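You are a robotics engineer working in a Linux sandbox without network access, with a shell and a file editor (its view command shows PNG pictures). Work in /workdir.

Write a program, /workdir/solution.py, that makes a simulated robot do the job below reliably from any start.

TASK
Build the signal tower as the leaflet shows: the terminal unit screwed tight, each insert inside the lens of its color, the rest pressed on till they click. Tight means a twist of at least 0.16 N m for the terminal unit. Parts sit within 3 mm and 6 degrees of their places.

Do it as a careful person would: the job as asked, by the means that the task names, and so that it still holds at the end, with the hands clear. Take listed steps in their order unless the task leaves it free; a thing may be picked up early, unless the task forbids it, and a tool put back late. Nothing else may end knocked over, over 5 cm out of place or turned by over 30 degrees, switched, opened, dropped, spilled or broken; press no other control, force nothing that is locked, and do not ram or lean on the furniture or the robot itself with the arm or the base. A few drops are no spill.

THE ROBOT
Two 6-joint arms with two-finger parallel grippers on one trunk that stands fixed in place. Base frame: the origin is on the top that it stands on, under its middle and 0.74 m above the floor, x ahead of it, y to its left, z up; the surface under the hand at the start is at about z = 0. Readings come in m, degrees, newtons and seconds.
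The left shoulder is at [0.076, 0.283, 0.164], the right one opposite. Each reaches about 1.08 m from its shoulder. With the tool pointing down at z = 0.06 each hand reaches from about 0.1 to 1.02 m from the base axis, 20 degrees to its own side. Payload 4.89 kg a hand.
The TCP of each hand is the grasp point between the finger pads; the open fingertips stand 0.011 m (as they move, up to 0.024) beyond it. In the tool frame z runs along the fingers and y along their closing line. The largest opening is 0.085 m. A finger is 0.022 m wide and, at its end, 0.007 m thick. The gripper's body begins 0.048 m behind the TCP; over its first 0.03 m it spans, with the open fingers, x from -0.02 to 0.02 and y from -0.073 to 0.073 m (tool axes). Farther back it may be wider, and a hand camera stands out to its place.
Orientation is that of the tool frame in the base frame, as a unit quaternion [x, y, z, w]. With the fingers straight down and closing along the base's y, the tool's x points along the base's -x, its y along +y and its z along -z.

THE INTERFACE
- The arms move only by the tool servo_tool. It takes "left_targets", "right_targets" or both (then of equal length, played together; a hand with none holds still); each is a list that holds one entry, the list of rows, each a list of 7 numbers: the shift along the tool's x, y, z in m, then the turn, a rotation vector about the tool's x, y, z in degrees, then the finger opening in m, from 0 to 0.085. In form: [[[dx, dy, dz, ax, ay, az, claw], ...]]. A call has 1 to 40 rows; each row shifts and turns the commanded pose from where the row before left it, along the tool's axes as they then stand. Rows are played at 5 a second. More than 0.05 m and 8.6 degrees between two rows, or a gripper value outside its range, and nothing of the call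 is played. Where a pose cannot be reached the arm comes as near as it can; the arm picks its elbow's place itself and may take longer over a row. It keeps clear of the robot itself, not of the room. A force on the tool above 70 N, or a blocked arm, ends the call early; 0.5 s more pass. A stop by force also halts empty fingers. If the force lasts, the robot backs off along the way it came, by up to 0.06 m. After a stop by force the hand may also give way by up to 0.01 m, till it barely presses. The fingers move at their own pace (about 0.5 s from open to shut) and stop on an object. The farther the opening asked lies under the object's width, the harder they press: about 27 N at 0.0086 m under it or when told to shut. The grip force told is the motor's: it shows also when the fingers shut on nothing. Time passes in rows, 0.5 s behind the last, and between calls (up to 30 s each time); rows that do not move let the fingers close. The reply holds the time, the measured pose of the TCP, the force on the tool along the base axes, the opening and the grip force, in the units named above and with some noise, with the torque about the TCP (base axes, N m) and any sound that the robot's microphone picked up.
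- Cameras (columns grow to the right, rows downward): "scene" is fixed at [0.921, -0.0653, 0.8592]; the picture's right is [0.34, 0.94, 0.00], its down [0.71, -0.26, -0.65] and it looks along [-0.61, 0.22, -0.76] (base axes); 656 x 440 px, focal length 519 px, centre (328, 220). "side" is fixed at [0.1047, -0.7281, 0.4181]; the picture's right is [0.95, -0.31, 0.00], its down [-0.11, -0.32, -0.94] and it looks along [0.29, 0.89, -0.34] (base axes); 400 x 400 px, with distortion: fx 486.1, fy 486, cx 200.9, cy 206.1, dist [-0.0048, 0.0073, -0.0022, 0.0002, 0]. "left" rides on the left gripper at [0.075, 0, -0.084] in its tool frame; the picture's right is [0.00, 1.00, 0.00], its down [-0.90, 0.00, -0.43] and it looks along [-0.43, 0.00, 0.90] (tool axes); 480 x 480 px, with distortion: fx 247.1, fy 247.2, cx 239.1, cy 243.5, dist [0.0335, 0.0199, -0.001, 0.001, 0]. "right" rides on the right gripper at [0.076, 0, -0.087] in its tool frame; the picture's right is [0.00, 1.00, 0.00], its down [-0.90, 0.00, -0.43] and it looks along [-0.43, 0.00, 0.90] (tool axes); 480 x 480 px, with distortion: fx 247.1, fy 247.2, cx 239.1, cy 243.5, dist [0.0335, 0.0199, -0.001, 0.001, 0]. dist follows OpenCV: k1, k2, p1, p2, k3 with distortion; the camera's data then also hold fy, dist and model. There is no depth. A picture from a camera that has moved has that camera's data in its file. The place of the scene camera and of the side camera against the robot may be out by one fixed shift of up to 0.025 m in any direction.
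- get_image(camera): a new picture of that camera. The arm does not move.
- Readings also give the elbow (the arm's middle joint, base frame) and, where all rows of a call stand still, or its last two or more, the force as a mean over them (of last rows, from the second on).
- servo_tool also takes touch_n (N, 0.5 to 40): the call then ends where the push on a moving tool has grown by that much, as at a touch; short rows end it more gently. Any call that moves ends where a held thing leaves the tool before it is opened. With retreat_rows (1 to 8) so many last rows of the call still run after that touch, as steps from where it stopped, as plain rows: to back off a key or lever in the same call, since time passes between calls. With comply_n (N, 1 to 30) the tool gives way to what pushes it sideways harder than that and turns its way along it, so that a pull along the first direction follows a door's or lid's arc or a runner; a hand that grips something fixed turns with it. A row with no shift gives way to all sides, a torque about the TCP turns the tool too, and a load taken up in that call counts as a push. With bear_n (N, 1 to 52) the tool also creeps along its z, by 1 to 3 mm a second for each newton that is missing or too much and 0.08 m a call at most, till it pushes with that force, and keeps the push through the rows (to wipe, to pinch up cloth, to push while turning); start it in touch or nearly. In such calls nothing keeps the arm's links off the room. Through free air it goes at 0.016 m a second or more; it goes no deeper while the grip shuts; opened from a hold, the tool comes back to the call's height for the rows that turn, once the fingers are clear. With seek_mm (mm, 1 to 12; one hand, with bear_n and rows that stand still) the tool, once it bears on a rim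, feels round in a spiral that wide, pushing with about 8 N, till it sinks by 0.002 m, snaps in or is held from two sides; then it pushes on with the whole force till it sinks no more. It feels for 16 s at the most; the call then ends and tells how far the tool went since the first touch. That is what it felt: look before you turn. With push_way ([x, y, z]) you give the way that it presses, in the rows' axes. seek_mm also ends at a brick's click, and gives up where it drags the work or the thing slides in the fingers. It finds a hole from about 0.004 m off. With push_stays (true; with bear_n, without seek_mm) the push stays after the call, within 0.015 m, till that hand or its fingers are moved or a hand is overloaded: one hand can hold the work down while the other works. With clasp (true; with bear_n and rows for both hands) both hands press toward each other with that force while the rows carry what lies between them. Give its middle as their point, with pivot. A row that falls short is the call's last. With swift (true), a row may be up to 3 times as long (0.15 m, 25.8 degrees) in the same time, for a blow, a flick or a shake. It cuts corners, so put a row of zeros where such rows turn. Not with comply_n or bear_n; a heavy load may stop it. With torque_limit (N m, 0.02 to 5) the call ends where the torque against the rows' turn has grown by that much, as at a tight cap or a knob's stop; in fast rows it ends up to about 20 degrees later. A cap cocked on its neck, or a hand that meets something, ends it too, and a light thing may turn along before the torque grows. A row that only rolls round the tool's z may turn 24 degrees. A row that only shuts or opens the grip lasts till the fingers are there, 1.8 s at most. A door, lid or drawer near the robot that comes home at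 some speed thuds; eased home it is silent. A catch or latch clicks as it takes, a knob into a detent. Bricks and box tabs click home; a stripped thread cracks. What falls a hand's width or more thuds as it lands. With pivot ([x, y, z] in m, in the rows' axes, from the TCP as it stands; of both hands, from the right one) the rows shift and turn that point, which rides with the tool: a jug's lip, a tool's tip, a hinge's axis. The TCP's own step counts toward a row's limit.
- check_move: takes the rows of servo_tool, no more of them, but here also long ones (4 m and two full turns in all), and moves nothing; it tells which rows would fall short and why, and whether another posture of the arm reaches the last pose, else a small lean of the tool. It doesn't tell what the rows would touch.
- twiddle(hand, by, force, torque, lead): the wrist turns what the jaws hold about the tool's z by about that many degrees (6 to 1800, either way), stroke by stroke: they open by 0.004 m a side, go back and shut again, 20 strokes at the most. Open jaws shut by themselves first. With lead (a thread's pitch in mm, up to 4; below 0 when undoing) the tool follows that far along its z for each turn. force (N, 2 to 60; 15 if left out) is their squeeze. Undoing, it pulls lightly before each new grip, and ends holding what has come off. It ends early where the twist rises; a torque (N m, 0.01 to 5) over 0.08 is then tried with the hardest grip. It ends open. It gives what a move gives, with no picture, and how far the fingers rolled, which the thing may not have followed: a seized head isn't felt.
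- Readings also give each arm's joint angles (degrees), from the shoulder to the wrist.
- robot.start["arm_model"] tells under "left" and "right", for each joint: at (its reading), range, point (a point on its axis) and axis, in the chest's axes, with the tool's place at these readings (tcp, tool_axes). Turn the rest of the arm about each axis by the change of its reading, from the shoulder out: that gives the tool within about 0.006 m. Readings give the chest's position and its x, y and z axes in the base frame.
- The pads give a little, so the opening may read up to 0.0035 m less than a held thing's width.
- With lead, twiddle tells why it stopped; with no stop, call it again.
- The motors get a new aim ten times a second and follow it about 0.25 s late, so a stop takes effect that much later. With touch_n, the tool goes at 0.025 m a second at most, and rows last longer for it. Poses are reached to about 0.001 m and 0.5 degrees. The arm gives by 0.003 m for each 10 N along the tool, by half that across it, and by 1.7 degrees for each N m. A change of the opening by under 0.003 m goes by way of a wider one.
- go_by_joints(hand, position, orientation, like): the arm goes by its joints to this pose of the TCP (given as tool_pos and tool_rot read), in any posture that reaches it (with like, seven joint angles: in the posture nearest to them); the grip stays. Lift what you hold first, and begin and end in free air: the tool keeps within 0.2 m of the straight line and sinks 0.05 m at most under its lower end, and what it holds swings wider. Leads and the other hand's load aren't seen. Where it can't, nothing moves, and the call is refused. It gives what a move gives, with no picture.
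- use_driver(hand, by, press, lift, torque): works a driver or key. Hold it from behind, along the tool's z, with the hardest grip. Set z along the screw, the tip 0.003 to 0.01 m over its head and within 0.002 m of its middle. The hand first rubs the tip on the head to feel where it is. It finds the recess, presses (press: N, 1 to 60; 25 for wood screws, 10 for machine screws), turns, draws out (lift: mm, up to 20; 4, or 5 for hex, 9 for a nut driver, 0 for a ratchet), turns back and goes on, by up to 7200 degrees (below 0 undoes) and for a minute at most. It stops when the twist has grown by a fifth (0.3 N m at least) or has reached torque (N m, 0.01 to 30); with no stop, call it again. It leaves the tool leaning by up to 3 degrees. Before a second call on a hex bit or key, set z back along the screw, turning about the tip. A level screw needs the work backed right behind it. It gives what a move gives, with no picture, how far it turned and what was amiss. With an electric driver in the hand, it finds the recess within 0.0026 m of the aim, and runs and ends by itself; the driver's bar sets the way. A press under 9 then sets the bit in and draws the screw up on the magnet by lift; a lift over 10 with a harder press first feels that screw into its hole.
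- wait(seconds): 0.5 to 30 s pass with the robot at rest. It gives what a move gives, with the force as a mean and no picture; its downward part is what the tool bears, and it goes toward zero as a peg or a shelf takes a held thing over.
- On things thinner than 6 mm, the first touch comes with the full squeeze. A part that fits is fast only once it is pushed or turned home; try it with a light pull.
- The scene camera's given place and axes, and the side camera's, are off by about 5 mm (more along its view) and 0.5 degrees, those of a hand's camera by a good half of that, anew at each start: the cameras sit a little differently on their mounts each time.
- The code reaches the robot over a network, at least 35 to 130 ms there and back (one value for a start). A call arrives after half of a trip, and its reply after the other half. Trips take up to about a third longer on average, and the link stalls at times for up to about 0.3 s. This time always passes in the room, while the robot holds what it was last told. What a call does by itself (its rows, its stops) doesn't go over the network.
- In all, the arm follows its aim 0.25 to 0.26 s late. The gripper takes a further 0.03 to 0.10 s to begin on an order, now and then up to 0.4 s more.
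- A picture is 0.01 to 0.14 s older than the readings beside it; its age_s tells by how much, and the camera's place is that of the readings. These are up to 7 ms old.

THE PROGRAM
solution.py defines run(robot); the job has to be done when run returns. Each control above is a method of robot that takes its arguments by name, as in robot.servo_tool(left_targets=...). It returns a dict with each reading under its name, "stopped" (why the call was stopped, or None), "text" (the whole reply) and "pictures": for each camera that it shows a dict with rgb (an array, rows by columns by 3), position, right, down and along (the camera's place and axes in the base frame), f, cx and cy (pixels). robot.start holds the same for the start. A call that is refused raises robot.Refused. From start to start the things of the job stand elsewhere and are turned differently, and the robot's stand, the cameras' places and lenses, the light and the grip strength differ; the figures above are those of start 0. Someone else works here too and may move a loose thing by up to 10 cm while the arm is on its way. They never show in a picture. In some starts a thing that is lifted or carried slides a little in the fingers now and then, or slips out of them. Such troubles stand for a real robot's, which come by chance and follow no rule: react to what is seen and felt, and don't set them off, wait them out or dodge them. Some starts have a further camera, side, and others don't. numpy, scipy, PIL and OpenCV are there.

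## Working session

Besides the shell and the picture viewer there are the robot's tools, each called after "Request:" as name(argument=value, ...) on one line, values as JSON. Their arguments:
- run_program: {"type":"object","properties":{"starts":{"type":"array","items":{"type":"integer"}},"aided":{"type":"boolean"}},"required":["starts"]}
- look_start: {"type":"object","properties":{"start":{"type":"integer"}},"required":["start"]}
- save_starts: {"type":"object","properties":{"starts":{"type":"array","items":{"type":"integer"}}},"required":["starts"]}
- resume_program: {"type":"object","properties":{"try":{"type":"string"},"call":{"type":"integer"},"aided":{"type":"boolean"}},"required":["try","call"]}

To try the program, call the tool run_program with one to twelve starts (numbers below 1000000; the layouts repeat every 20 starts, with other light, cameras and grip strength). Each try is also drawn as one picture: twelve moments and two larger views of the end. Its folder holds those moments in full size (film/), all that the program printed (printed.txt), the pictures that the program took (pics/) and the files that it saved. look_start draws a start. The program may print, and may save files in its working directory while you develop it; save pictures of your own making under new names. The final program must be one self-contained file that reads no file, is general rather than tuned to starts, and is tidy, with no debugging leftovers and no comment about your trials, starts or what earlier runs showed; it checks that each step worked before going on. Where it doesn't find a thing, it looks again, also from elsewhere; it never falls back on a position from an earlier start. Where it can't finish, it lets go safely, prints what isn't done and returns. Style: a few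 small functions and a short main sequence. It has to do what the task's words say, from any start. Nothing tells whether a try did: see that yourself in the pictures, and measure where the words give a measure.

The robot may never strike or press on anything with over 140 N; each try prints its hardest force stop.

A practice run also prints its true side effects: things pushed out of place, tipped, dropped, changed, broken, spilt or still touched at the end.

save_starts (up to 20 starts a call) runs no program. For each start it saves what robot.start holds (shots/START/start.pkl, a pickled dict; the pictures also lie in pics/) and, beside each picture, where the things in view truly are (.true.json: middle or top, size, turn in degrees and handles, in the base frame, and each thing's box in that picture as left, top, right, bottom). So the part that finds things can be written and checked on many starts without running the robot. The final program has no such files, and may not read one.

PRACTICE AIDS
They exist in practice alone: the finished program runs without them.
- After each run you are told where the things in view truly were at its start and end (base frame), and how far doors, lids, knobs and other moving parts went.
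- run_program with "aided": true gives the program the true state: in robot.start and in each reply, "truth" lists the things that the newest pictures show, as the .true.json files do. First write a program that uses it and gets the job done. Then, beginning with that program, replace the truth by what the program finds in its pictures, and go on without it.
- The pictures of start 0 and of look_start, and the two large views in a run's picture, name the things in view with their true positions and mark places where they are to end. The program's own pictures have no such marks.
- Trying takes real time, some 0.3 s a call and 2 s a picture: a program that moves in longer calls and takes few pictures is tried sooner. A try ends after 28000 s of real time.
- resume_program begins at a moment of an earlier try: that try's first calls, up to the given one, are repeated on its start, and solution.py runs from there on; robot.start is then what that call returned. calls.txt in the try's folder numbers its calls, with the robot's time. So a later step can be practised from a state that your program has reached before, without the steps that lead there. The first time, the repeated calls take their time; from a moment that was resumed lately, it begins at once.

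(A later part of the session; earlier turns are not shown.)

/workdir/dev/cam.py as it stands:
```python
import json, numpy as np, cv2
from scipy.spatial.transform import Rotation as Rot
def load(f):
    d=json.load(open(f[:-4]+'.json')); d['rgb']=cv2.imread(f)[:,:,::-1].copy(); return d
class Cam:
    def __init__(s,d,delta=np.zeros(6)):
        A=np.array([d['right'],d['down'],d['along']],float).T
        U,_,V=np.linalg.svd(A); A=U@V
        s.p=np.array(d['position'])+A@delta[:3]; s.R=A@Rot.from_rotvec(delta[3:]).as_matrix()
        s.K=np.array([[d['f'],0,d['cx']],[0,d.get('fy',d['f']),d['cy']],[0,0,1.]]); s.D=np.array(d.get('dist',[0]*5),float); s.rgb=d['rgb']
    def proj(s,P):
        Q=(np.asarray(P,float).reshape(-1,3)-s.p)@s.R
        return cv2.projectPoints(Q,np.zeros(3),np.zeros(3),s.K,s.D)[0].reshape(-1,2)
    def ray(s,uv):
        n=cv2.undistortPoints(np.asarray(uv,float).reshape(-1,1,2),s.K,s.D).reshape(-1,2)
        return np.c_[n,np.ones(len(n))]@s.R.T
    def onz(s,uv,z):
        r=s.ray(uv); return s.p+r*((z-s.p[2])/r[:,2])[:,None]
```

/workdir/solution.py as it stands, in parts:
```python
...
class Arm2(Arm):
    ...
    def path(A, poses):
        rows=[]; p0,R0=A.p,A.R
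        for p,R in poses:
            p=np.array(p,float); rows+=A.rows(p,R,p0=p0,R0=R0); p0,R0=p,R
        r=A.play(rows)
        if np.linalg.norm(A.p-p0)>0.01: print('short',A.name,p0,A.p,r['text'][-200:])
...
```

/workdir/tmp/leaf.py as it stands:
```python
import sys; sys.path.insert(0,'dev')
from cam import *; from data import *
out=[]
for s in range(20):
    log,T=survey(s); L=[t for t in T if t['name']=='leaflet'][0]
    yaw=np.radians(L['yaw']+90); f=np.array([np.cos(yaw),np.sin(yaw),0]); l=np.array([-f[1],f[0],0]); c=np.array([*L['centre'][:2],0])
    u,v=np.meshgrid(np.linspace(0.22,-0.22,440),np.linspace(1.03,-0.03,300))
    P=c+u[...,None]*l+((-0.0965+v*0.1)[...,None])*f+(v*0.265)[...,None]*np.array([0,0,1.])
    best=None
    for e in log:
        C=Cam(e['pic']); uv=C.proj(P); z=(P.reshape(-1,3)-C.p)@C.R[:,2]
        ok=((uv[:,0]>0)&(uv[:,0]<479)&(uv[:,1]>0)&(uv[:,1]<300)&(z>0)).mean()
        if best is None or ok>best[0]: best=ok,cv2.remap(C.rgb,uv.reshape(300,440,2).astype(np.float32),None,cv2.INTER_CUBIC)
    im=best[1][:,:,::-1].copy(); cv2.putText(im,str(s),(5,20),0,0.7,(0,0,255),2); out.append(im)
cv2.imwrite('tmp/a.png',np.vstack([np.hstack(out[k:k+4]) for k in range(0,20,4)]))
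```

View /workdir/tmp/a.png

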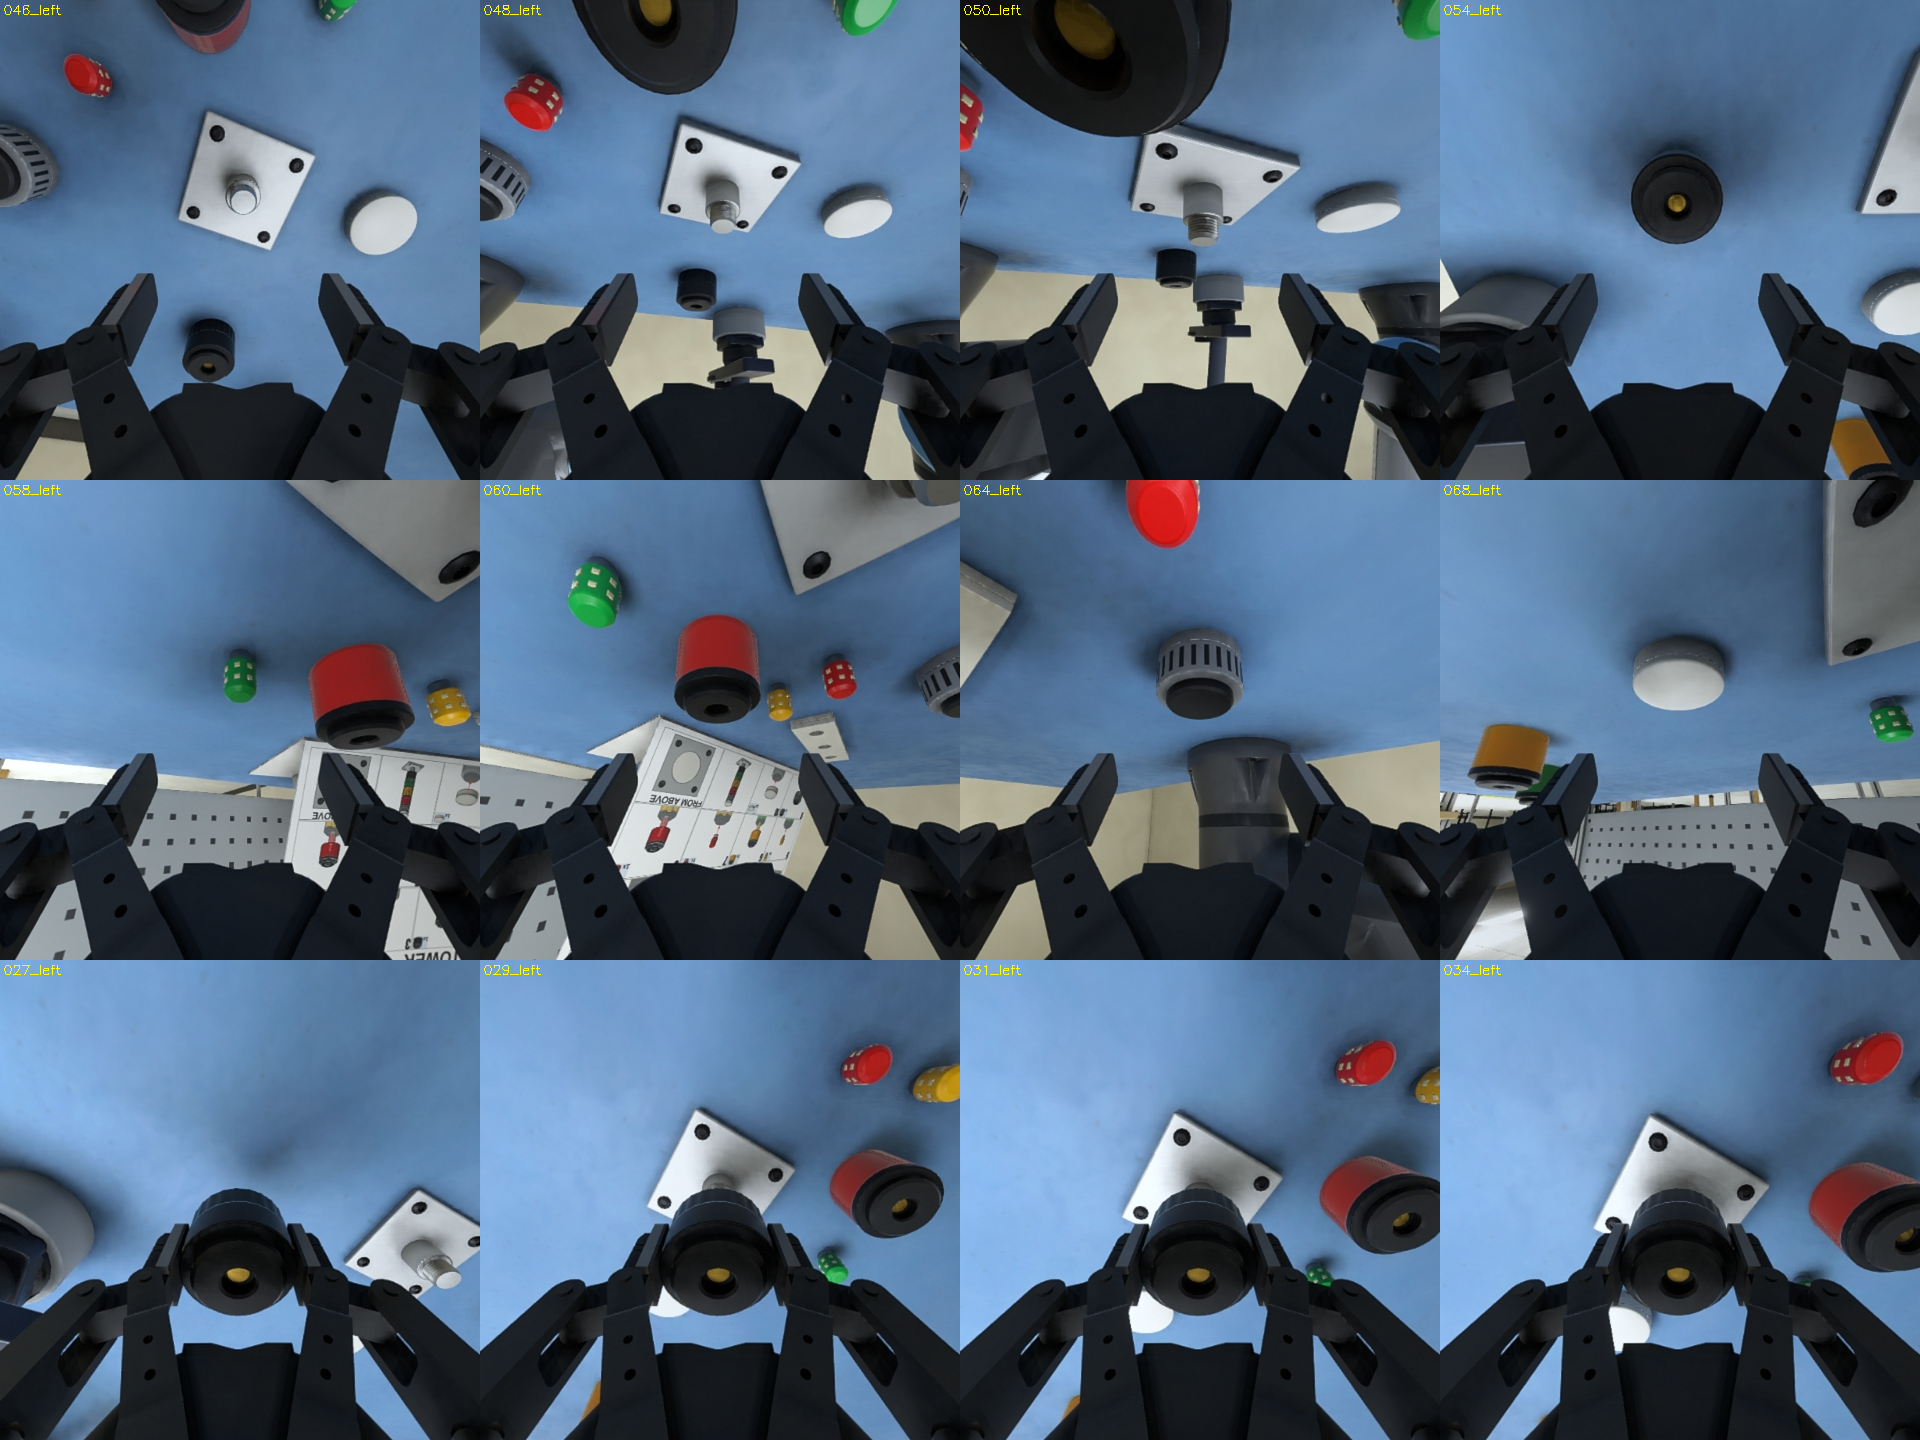

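```bash
cd /workdir && cat > dev/data.py <<'EOF'
import pickle, glob, numpy as np, re, json
def survey(s):
    f=glob.glob(f'/workdir/runs/01[23]_start{s}/log.pkl')[0]
    log=pickle.load(open(f,'rb')); T={}
    for g in glob.glob(f'/workdir/shots/{s}/pics/*.true.json'):
        j=json.load(open(g)); j=j if isinstance(j,list) else j.get('things',j)
        for t in j: T[(t['name'],*np.round(t['centre'][:2],2))]=t
    for e in log:
        for t in e['truth']: T[(t['name'],*np.round(t['centre'][:2],2))]=t
    return log, list(T.values())
EOF
python3 tmp/leaf.py; python3 -c "
import sys; sys.path.insert(0,'dev')
from data import *
for s in range(20):
    log,T=survey(s); print(s,len(T),[len(e['truth']) for e in log])"
```

```text
0 11 [11, 9, 9, 9, 9, 9, 9, 11, 10, 9]
1 11 [11, 9, 8, 8, 10, 9, 9, 11, 11, 9]
2 11 [11, 10, 9, 9, 11, 9, 10, 11, 10, 9]
3 11 [11, 9, 9, 9, 10, 9, 9, 11, 10, 9]
4 11 [11, 10, 9, 9, 10, 9, 10, 11, 11, 9]
5 11 [11, 10, 9, 9, 11, 9, 10, 11, 11, 9]
6 11 [11, 9, 9, 9, 9, 9, 9, 11, 11, 9]
7 11 [11, 9, 9, 9, 9, 9, 9, 11, 10, 9]
8 11 [11, 9, 9, 9, 9, 9, 9, 11, 11, 9]
9 11 [11, 9, 9, 9, 9, 9, 9, 11, 10, 9]
10 11 [10, 9, 9, 9, 9, 9, 9, 10, 10, 9]
11 11 [11, 9, 9, 9, 9, 9, 9, 11, 10, 9]
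12 11 [11, 9, 9, 9, 9, 9, 9, 11, 10, 9]
13 11 [11, 9, 9, 9, 11, 9, 9, 11, 11, 9]
14 11 [11, 9, 9, 9, 9, 9, 9, 11, 10, 9]
15 11 [11, 9, 9, 9, 9, 9, 9, 11, 10, 9]
16 11 [11, 10, 9, 9, 11, 9, 10, 11, 11, 10]
17 11 [11, 9, 9, 9, 9, 9, 9, 11, 10, 9]
18 11 [11, 10, 9, 9, 11, 9, 10, 11, 11, 10]
19 11 [10, 9, 9, 9, 9, 9, 9, 10, 10, 9]
```

View /workdir/tmp/a.png

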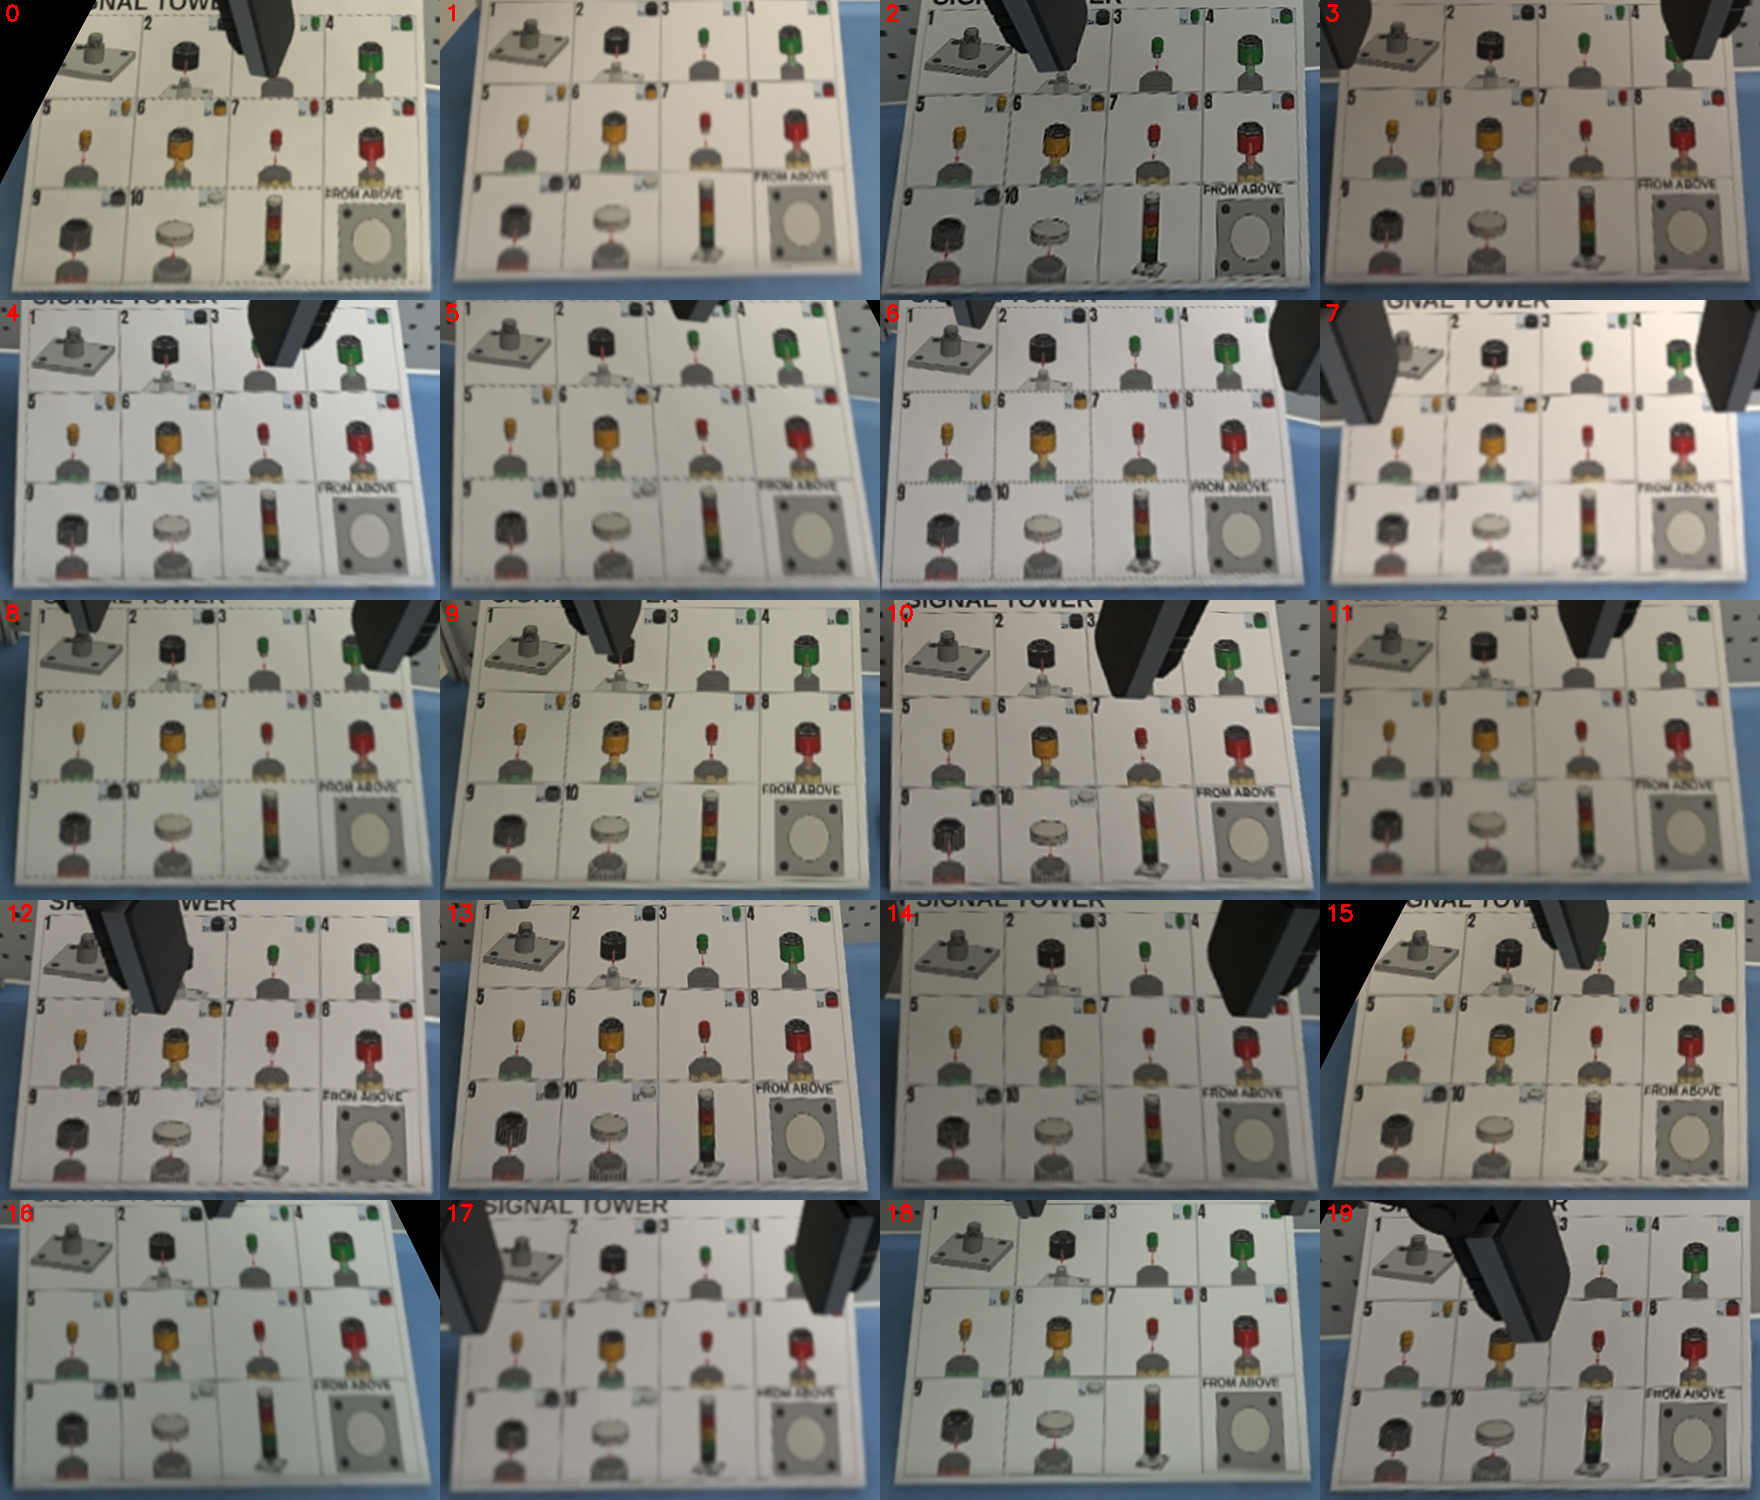

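```bash
cd /workdir && cat > tmp/col.py <<'EOF'
import sys; sys.path.insert(0,'dev')
from cam import *; from data import *
A=np.linspace(0,2*np.pi,24,endpoint=False); C=np.c_[np.cos(A),np.sin(A),0*A]
SH={'terminal unit':[(0,.036,.0265,1),(.036,.043,.02,1)],'lens module':[(0,.036,.0265,2),(.036,.044,.0265,1),(.044,.051,.02,1)],'buzzer':[(0,.03,.0265,3),(.03,.037,.02,1)],'top cap':[(0,.017,.0265,4)],'led insert':[(0.008,.03,.0095,5)]}
rows=[];mats=[]
for s in range(20):
    log,T=survey(s)
    for e in log:
        c=Cam(e['pic'],np.array([0,0,0,0,0,0.])); rgb=c.rgb.astype(np.float32)+4
        blue=(rgb[...,2]>1.25*rgb[...,0])&(rgb[...,2]>1.08*rgb[...,1]); blue[270:]=0
        mat=np.median(rgb[blue],0); mats.append((s,e['hand']=='left',*mat,blue.mean()))
        f=np.log(rgb/mat); lab=np.zeros((480,480),np.uint8)
        for t in sorted(T,key=lambda t:-np.linalg.norm(t['centre']-c.p)):
            if t['name'] not in SH or t['tilt']: continue
            p=np.array([*t['centre'][:2],t['foot_top_z'][0]])
            if (p-c.p)@c.R[:,2]<0.5*np.linalg.norm(p-c.p): continue
            for z0,z1,r,l in SH[t['name']]:
                uv=c.proj(np.r_[C*r+p+[0,0,z0],C*r+p+[0,0,z1]])
                cv2.fillConvexPoly(lab,cv2.convexHull(np.round(uv).astype(np.int32)),l)
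        lab[265:]=255
        for l in range(6):
            m=cv2.erode((lab==l).astype(np.uint8),np.ones((5,5)))>0
            if l==0: m&=np.random.rand(480,480)<0.01
            rows.append(np.c_[f[m],np.full(m.sum(),l)])
R=np.concatenate(rows); np.save('tmp/col.npy',R); M=np.array(mats)
print(np.round(np.percentile(M[:,2:],[0,5,50,95,100],axis=0),2)); print(np.round(np.percentile(M[:,4:5]/M[:,2:4],[0,5,50,95,100],axis=0),2))
def hist(x,y,xr,yr):
    H=np.histogram2d(y,x,bins=300,range=[yr,xr])[0][::-1]; H=np.log1p(H); im=cv2.applyColorMap((255*H/H.max()).astype(np.uint8),cv2.COLORMAP_INFERNO)
    for v in np.arange(-3,3.1,0.5):
        X=int((v-xr[0])/(xr[1]-xr[0])*300); Y=299-int((v-yr[0])/(yr[1]-yr[0])*300)
        if 0<=X<300: im[:,X]=np.maximum(im[:,X],120 if v==0 else 50)
        if 0<=Y<300: im[Y]=np.maximum(im[Y],120 if v==0 else 50)
    return im
a=[];b=[]
for l in range(6):
    f=R[R[:,3]==l]; u=f[:,0]-f[:,1]; v=f[:,1]-f[:,2]; w=f[:,:3].mean(1)
    a.append(hist(u,v,(-1.5,2.5),(-1,2.5))); b.append(hist(f[:,0]-f[:,2],w,(-1,3),(-2.5,1.5)))
cv2.imwrite('tmp/a.png',np.vstack([np.hstack(a),np.hstack(b)]))
EOF
python3 tmp/col.py
```

```text
[[ 58.    78.    95.     0.32]
 [ 65.95  85.95 106.95   0.34]
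 [ 81.   109.   138.5    0.44]
 [106.   142.1  178.1    0.49]
 [133.   172.   214.     0.51]]
[[1.53 1.16]
 [1.56 1.2 ]
 [1.68 1.26]
 [1.82 1.3 ]
 [1.9  1.33]]
```

View /workdir/tmp/a.png

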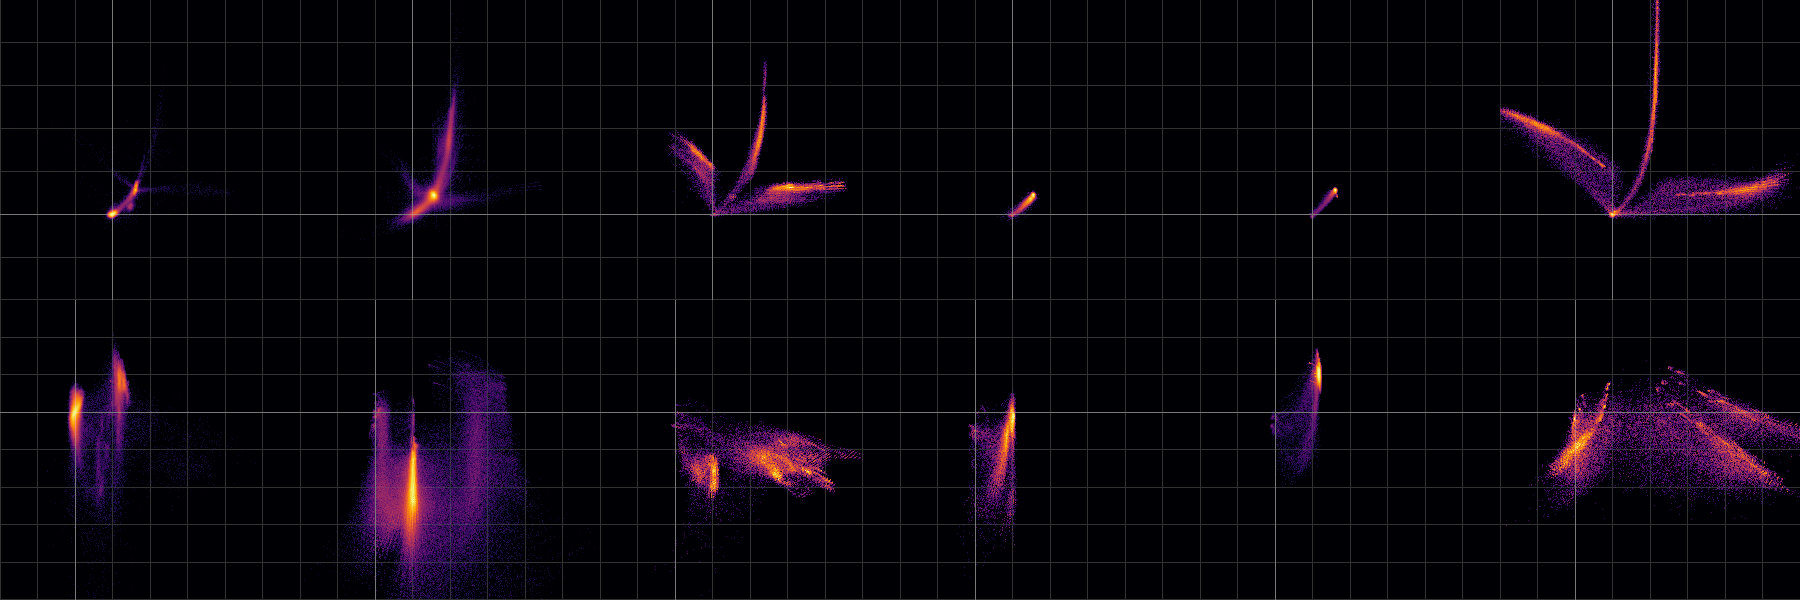

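```bash
mkdir -p /workdir/src && cd /workdir && cat > src/a_things.py <<'EOF'
"""Builds the signal tower of the leaflet: terminal unit, three inserts with their lenses, buzzer, cap.

Things are found by drawing their shapes into the pictures of the hand cameras and moving them till
the colors agree. A pose is (x, y, z, yaw, lean) in m and degrees, of a thing's middle or of a TCP.
"""
import itertools

import cv2
import numpy as np
from scipy import ndimage, optimize
from scipy.spatial.transform import Rotation

# ---------------------------------------------------------------- the things

NOTHING, DARK, LIGHT, PLAIN, WHITE, RED, AMBER, GREEN, ANY = range(9)
ANGLES = np.linspace(0, 2 * np.pi, 24, endpoint=False)
CIRCLE = np.c_[np.cos(ANGLES), np.sin(ANGLES), 0 * ANGLES]
SQUARE = np.sign(CIRCLE + [1e-6, 1e-6, 0])


def frame(pose):
    """Axes of a pose; with a positive lean the top leans against the direction of the yaw."""
    pose = np.asarray(pose, float)
    return Rotation.from_euler('yz', pose[..., [4, 3]] * [-1, 1], degrees=True).as_matrix()


def turned(*profile, at=(0, 0)):
    """Convex pieces (corners, color) of a round body; profile: (height, radius, color from there on) in mm."""
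    rings = [(CIRCLE * radius + [*at, z]) / 1000 for z, radius, _ in profile]
    return [(np.r_[low, high], step[2]) for low, high, step in zip(rings, rings[1:], profile)]


def slab(half_x, half_y, height, color, top_x=None):
    """The convex piece of a box in mm, or of a wedge whose ridge is at top_x."""
    foot = SQUARE * [half_x, half_y, 0]
    top = foot + [0, 0, height] if top_x is None else foot * [0, 1, 0] + [top_x, 0, height]
    return [(np.r_[foot, top] / 1000, color)]


class Thing:
    """A shape, and its pose once it is found."""

    def __init__(self, name, pieces, hold=None, rise=0.0):
        corners = np.array([piece[0] for piece in pieces])
        self.name, self.hold, self.rise, self.pose = name, hold, rise, None
        self.radius, self.half_y, self.height = corners.max((0, 1))
        self.corners = corners - [0, 0, self.height / 2]
        self.levels = self.corners[:, :, 2].mean(1)
        self.colors = [piece[1] for piece in pieces]

    def resting(self, x, y, yaw=0.0, lean=0.0, support=0.0):
        """Its pose where it stands, lies or is upside down on a surface."""
        return np.array([x, y, support + (self.radius if abs(lean) == 90 else self.height / 2), yaw, lean])


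def insert(name, color):
    shape = turned((0, 6, PLAIN), (7.5, 6, color), (7.5, 9.5, color), (28.5, 9.5, color), (31, 7, color))
    return Thing(name + ' insert', shape, hold=0.0195)


def lens(name, color):
    shape = turned((0, 26.5, color), (36, 26.5, DARK), (44, 26.5, DARK), (44, 20.5, DARK), (51, 20.5, DARK))
    return Thing(name + ' lens', shape, hold=0.028, rise=0.044)


def kit():
    """The parts in the leaflet's order; hold: where the pads take them, rise: what they add to the tower."""
    terminal = turned((0, 26.5, DARK), (36, 26.5, DARK), (36, 20.5, DARK), (43, 20.5, DARK))
    buzzer = turned((0, 26.5, PLAIN), (30, 26.5, LIGHT), (30, 20.5, DARK), (37, 20.5, DARK))
    cap = turned((0, 26.5, PLAIN), (15.5, 26.5, WHITE), (20, 12, WHITE))
    return [Thing('terminal unit', terminal, hold=0.021, rise=0.036),
            insert('green', GREEN), lens('green', GREEN), insert('amber', AMBER), lens('amber', AMBER),
            insert('red', RED), lens('red', RED),
            Thing('buzzer', buzzer, hold=0.018, rise=0.030), Thing('top cap', cap, hold=0.009, rise=0.020)]


SCREWS = np.array([[x, y, 8.6] for x in (-32.6, 32.6) for y in (-32.6, 32.6)])


def fixtures():
    """The leaflet on its stand, the base plate with its post, and the lamp stand."""
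    screws = [turned((8.1, 5.4, DARK), (9.5, 4.5, DARK), at=screw[:2])[0] for screw in SCREWS]
    post = turned((8, 13, PLAIN), (30, 13, PLAIN), (30, 10, PLAIN), (44, 10, PLAIN))
    return (Thing('leaflet', slab(96, 210, 265, ANY, top_x=50)),
            Thing('base plate', slab(44.5, 44.5, 8, LIGHT) + screws + post),
            Thing('lamp stand', slab(22.5, 80, 12, LIGHT)))


EOF
cat > src/b_vision.py <<'EOF'
# ---------------------------------------------------------------- seeing

def ramp(value, zero, one):
    return np.clip((value - zero) / (one - zero), 0, 1)


def color_shares(rgb):
    """For each pixel: how well it agrees with each color, and with the blue mat, from 0 to 1."""
    rgb = cv2.GaussianBlur(rgb.astype(np.float32), (0, 0), 0.6) + 4
    blue = (rgb[..., 2] > 1.35 * rgb[..., 0]) & (rgb[..., 2] > 1.1 * rgb[..., 1]) & (rgb[..., 2] > 60)
    rgb /= np.median(rgb[blue], 0) if blue.any() else rgb.mean()
    u, v, glow = np.log(rgb[..., 0] / rgb[..., 1]), np.log(rgb[..., 1] / rgb[..., 2]), rgb.mean(2)
    clear = ((np.hypot(u, v) < 0.08) & (glow > 0.5)).astype(np.float32)
    light = (cv2.blur(glow * clear, (81, 81)) + 0.01) / (cv2.blur(clear, (81, 81)) + 0.01)
    glow = np.log(glow / light)
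    red = ramp(u - v, 0.15, 0.5)
    green = ramp(v - u, 0.15, 0.5) * ramp(u, 0.3, 0.1)
    amber = ramp(v, 0.4, 0.75) * ramp(u, 0.25, 0.45) * (1 - red)
    rest = np.maximum(0, 1 - red - green - amber)
    mat = rest * ramp(u + v, 0.36, 0.12) * ramp(glow, -1.0, -0.5)
    plain = rest - mat
    dark, white = plain * ramp(glow, -0.25, -0.65), plain * ramp(glow, 0.0, 0.35)
    return np.dstack([0 * mat + 0.5, dark, plain - dark, plain, white, red, amber, green, 1 - mat]), mat


class View:
    """An undistorted picture of a hand camera as evidence for and against each color."""

    def __init__(self, picture, mount):
        self.given_axes = Rotation.from_matrix(np.array([picture[k] for k in ('right', 'down', 'along')]).T)
        self.given_place = np.array(picture['position'])
        self.lens = np.array([[picture['f'], 0, picture['cx']], [0, picture.get('fy', picture['f']), picture['cy']], [0, 0, 1]])
        raw, bend = np.ascontiguousarray(picture['rgb']), np.array(picture.get('dist', [0.0] * 5))
        self.rgb = cv2.undistort(raw, self.lens, bend)
        self.usable = cv2.undistort(np.full(raw.shape[:2], 255, np.uint8), self.lens, bend) == 255
        shares, self.mat = color_shares(self.rgb)
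        self.evidence = np.round(200 * shares - 100).astype(np.int8)
        self.remount(mount)

    def remount(self, mount):
        """Applies the camera's shift and turn on its mount, both in its own axes."""
        self.place = self.given_place + self.given_axes.apply(mount[:3])
        self.axes = (self.given_axes * Rotation.from_rotvec(mount[3:])).as_matrix()

    def project(self, points):
        seen = (points - self.place) @ self.axes @ self.lens.T
        return np.clip(seen[..., :2] / np.maximum(seen[..., 2:], 0.005), -2e4, 2e4)

    def sample(self, image, points):
        """The values of an image where a grid of points shows; 0 outside."""
        return cv2.remap(image.astype(np.float32), self.project(points).astype(np.float32), None, cv2.INTER_LINEAR)

    def draw(self, thing, pose, border=0):
        """The window of the picture that a thing takes up, and its colors in there."""
        axes = frame(pose)
        pixels = self.project(thing.corners @ axes.T + pose[:3])
        size = self.usable.shape[::-1]
        low = np.clip(pixels.min((0, 1)) - border - 1, 0, size).astype(int)
        high = np.clip(pixels.max((0, 1)) + border + 2, 0, size).astype(int)
        canvas = np.zeros((high - low)[::-1], np.uint8)
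        if canvas.size:
            for k in np.argsort(-abs(thing.levels - (self.place - pose[:3]) @ axes[:, 2])):
                outline = cv2.convexHull(np.round((pixels[k] - low) * 16).astype(np.int32))
                cv2.fillConvexPoly(canvas, outline, thing.colors[k], shift=4)
        return np.s_[low[1]:high[1], low[0]:high[0]], canvas

    def hide(self, thing, pose, border=2):
        """Takes the pixels of a known thing out of the evidence."""
        window, canvas = self.draw(thing, pose, border)
        if canvas.size:
            self.usable[window] &= cv2.dilate(canvas, np.ones((2 * border + 1,) * 2)) == 0

    def agreement(self, thing, pose):
        """Agreeing less disagreeing pixels of a thing at this pose, and the number of its usable pixels."""
        window, canvas = self.draw(thing, pose)
        canvas = canvas * self.usable[window]
        return np.take_along_axis(self.evidence[window], canvas[..., None], 2).sum() / 100, np.count_nonzero(canvas)


def score(thing, pose, views):
    return sum(view.agreement(thing, pose)[0] for view in views)


def quality(thing, pose, views):
    """From -1 to 1: how well the usable pixels of a thing agree with it."""
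    agree, count = np.sum([view.agreement(thing, pose) for view in views], 0)
    return agree / (count + 20)


def fit(thing, pose, views, steps, finest=0.05):
    """The pose that agrees best, sought from this one along the given steps."""
    steps = np.array(steps, float)
    start = np.r_[np.zeros((1, len(steps))), np.eye(len(steps))]
    best = optimize.minimize(lambda amounts: -score(thing, pose + amounts @ steps, views), start[0], method='Nelder-Mead',
                             options=dict(initial_simplex=start, xatol=finest, fatol=np.inf, maxfev=120 * len(steps)))
    return pose + best.x @ steps


EOF
cat > dev/mod.py <<'EOF'
import glob
exec(''.join(open(f).read() for f in sorted(glob.glob('/workdir/src/*.py'))), globals())
PAL=np.array([[0,0,0],[40,40,40],[170,170,170],[110,110,110],[255,255,255],[255,0,0],[255,170,0],[0,200,0],[255,0,255]],float)
def classimg(v):
    e=(v.evidence.astype(float)+100)/200
    im=v.mat[...,None]*np.array([60,110,200.])+sum(e[...,k,None]*PAL[k] for k in (DARK,LIGHT,RED,AMBER,GREEN))+e[...,WHITE,None]*85
    im[~v.usable]*=0.5
    return np.clip(im,0,255).astype(np.uint8)
def overlay(v,things,img=None,scale=1,col=(255,255,0)):
    im=cv2.resize((v.rgb if img is None else img),None,fx=scale,fy=scale,interpolation=cv2.INTER_CUBIC)
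    for t,p in things:
        if p is None: continue
        px=(v.project(t.corners@frame(p).T+p[:3])+0.5)*scale-0.5
        for q in px:
            cv2.polylines(im,[cv2.convexHull(np.round(q*16).astype(np.int32))],True,col,1,cv2.LINE_AA,4)
    return im
def sheet(ims,cols,out):
    H=max(i.shape[0] for i in ims); W=max(i.shape[1] for i in ims)
    ims=[cv2.copyMakeBorder(i,0,H-i.shape[0],0,W-i.shape[1],0) for i in ims]
    while len(ims)%cols: ims.append(np.zeros_like(ims[0]))
    cv2.imwrite(out,np.vstack([np.hstack(ims[k:k+cols]) for k in range(0,len(ims),cols)])[:,:,::-1])
EOF
cat > tmp/t1.py <<'EOF'
import sys; sys.path.insert(0,'dev')
from mod import *; from data import *; from cam import load
import time
ims=[]
for s,k in ((1,4),(3,4),(3,8),(9,8),(7,0),(12,1),(14,4),(17,7)):
    log,T=survey(s); t=time.time(); v=View(log[k]['pic'],np.zeros(6)); print(time.time()-t); ims.append(classimg(v))
for f in ('004_start0/pics/046','004_start0/pics/060','004_start0/pics/064','005_start0/pics/029'):
    ims.append(classimg(View(load(f'runs/{f}_left.png'),np.zeros(6))))
sheet(ims,4,'tmp/a.png')
EOF
python3 tmp/t1.py
```

```text
0.08107471466064453
0.06633853912353516
0.051647186279296875
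0.049154043197631836
0.051398277282714844
0.05867338180541992
0.05487322807312012
0.05582618713378906
```

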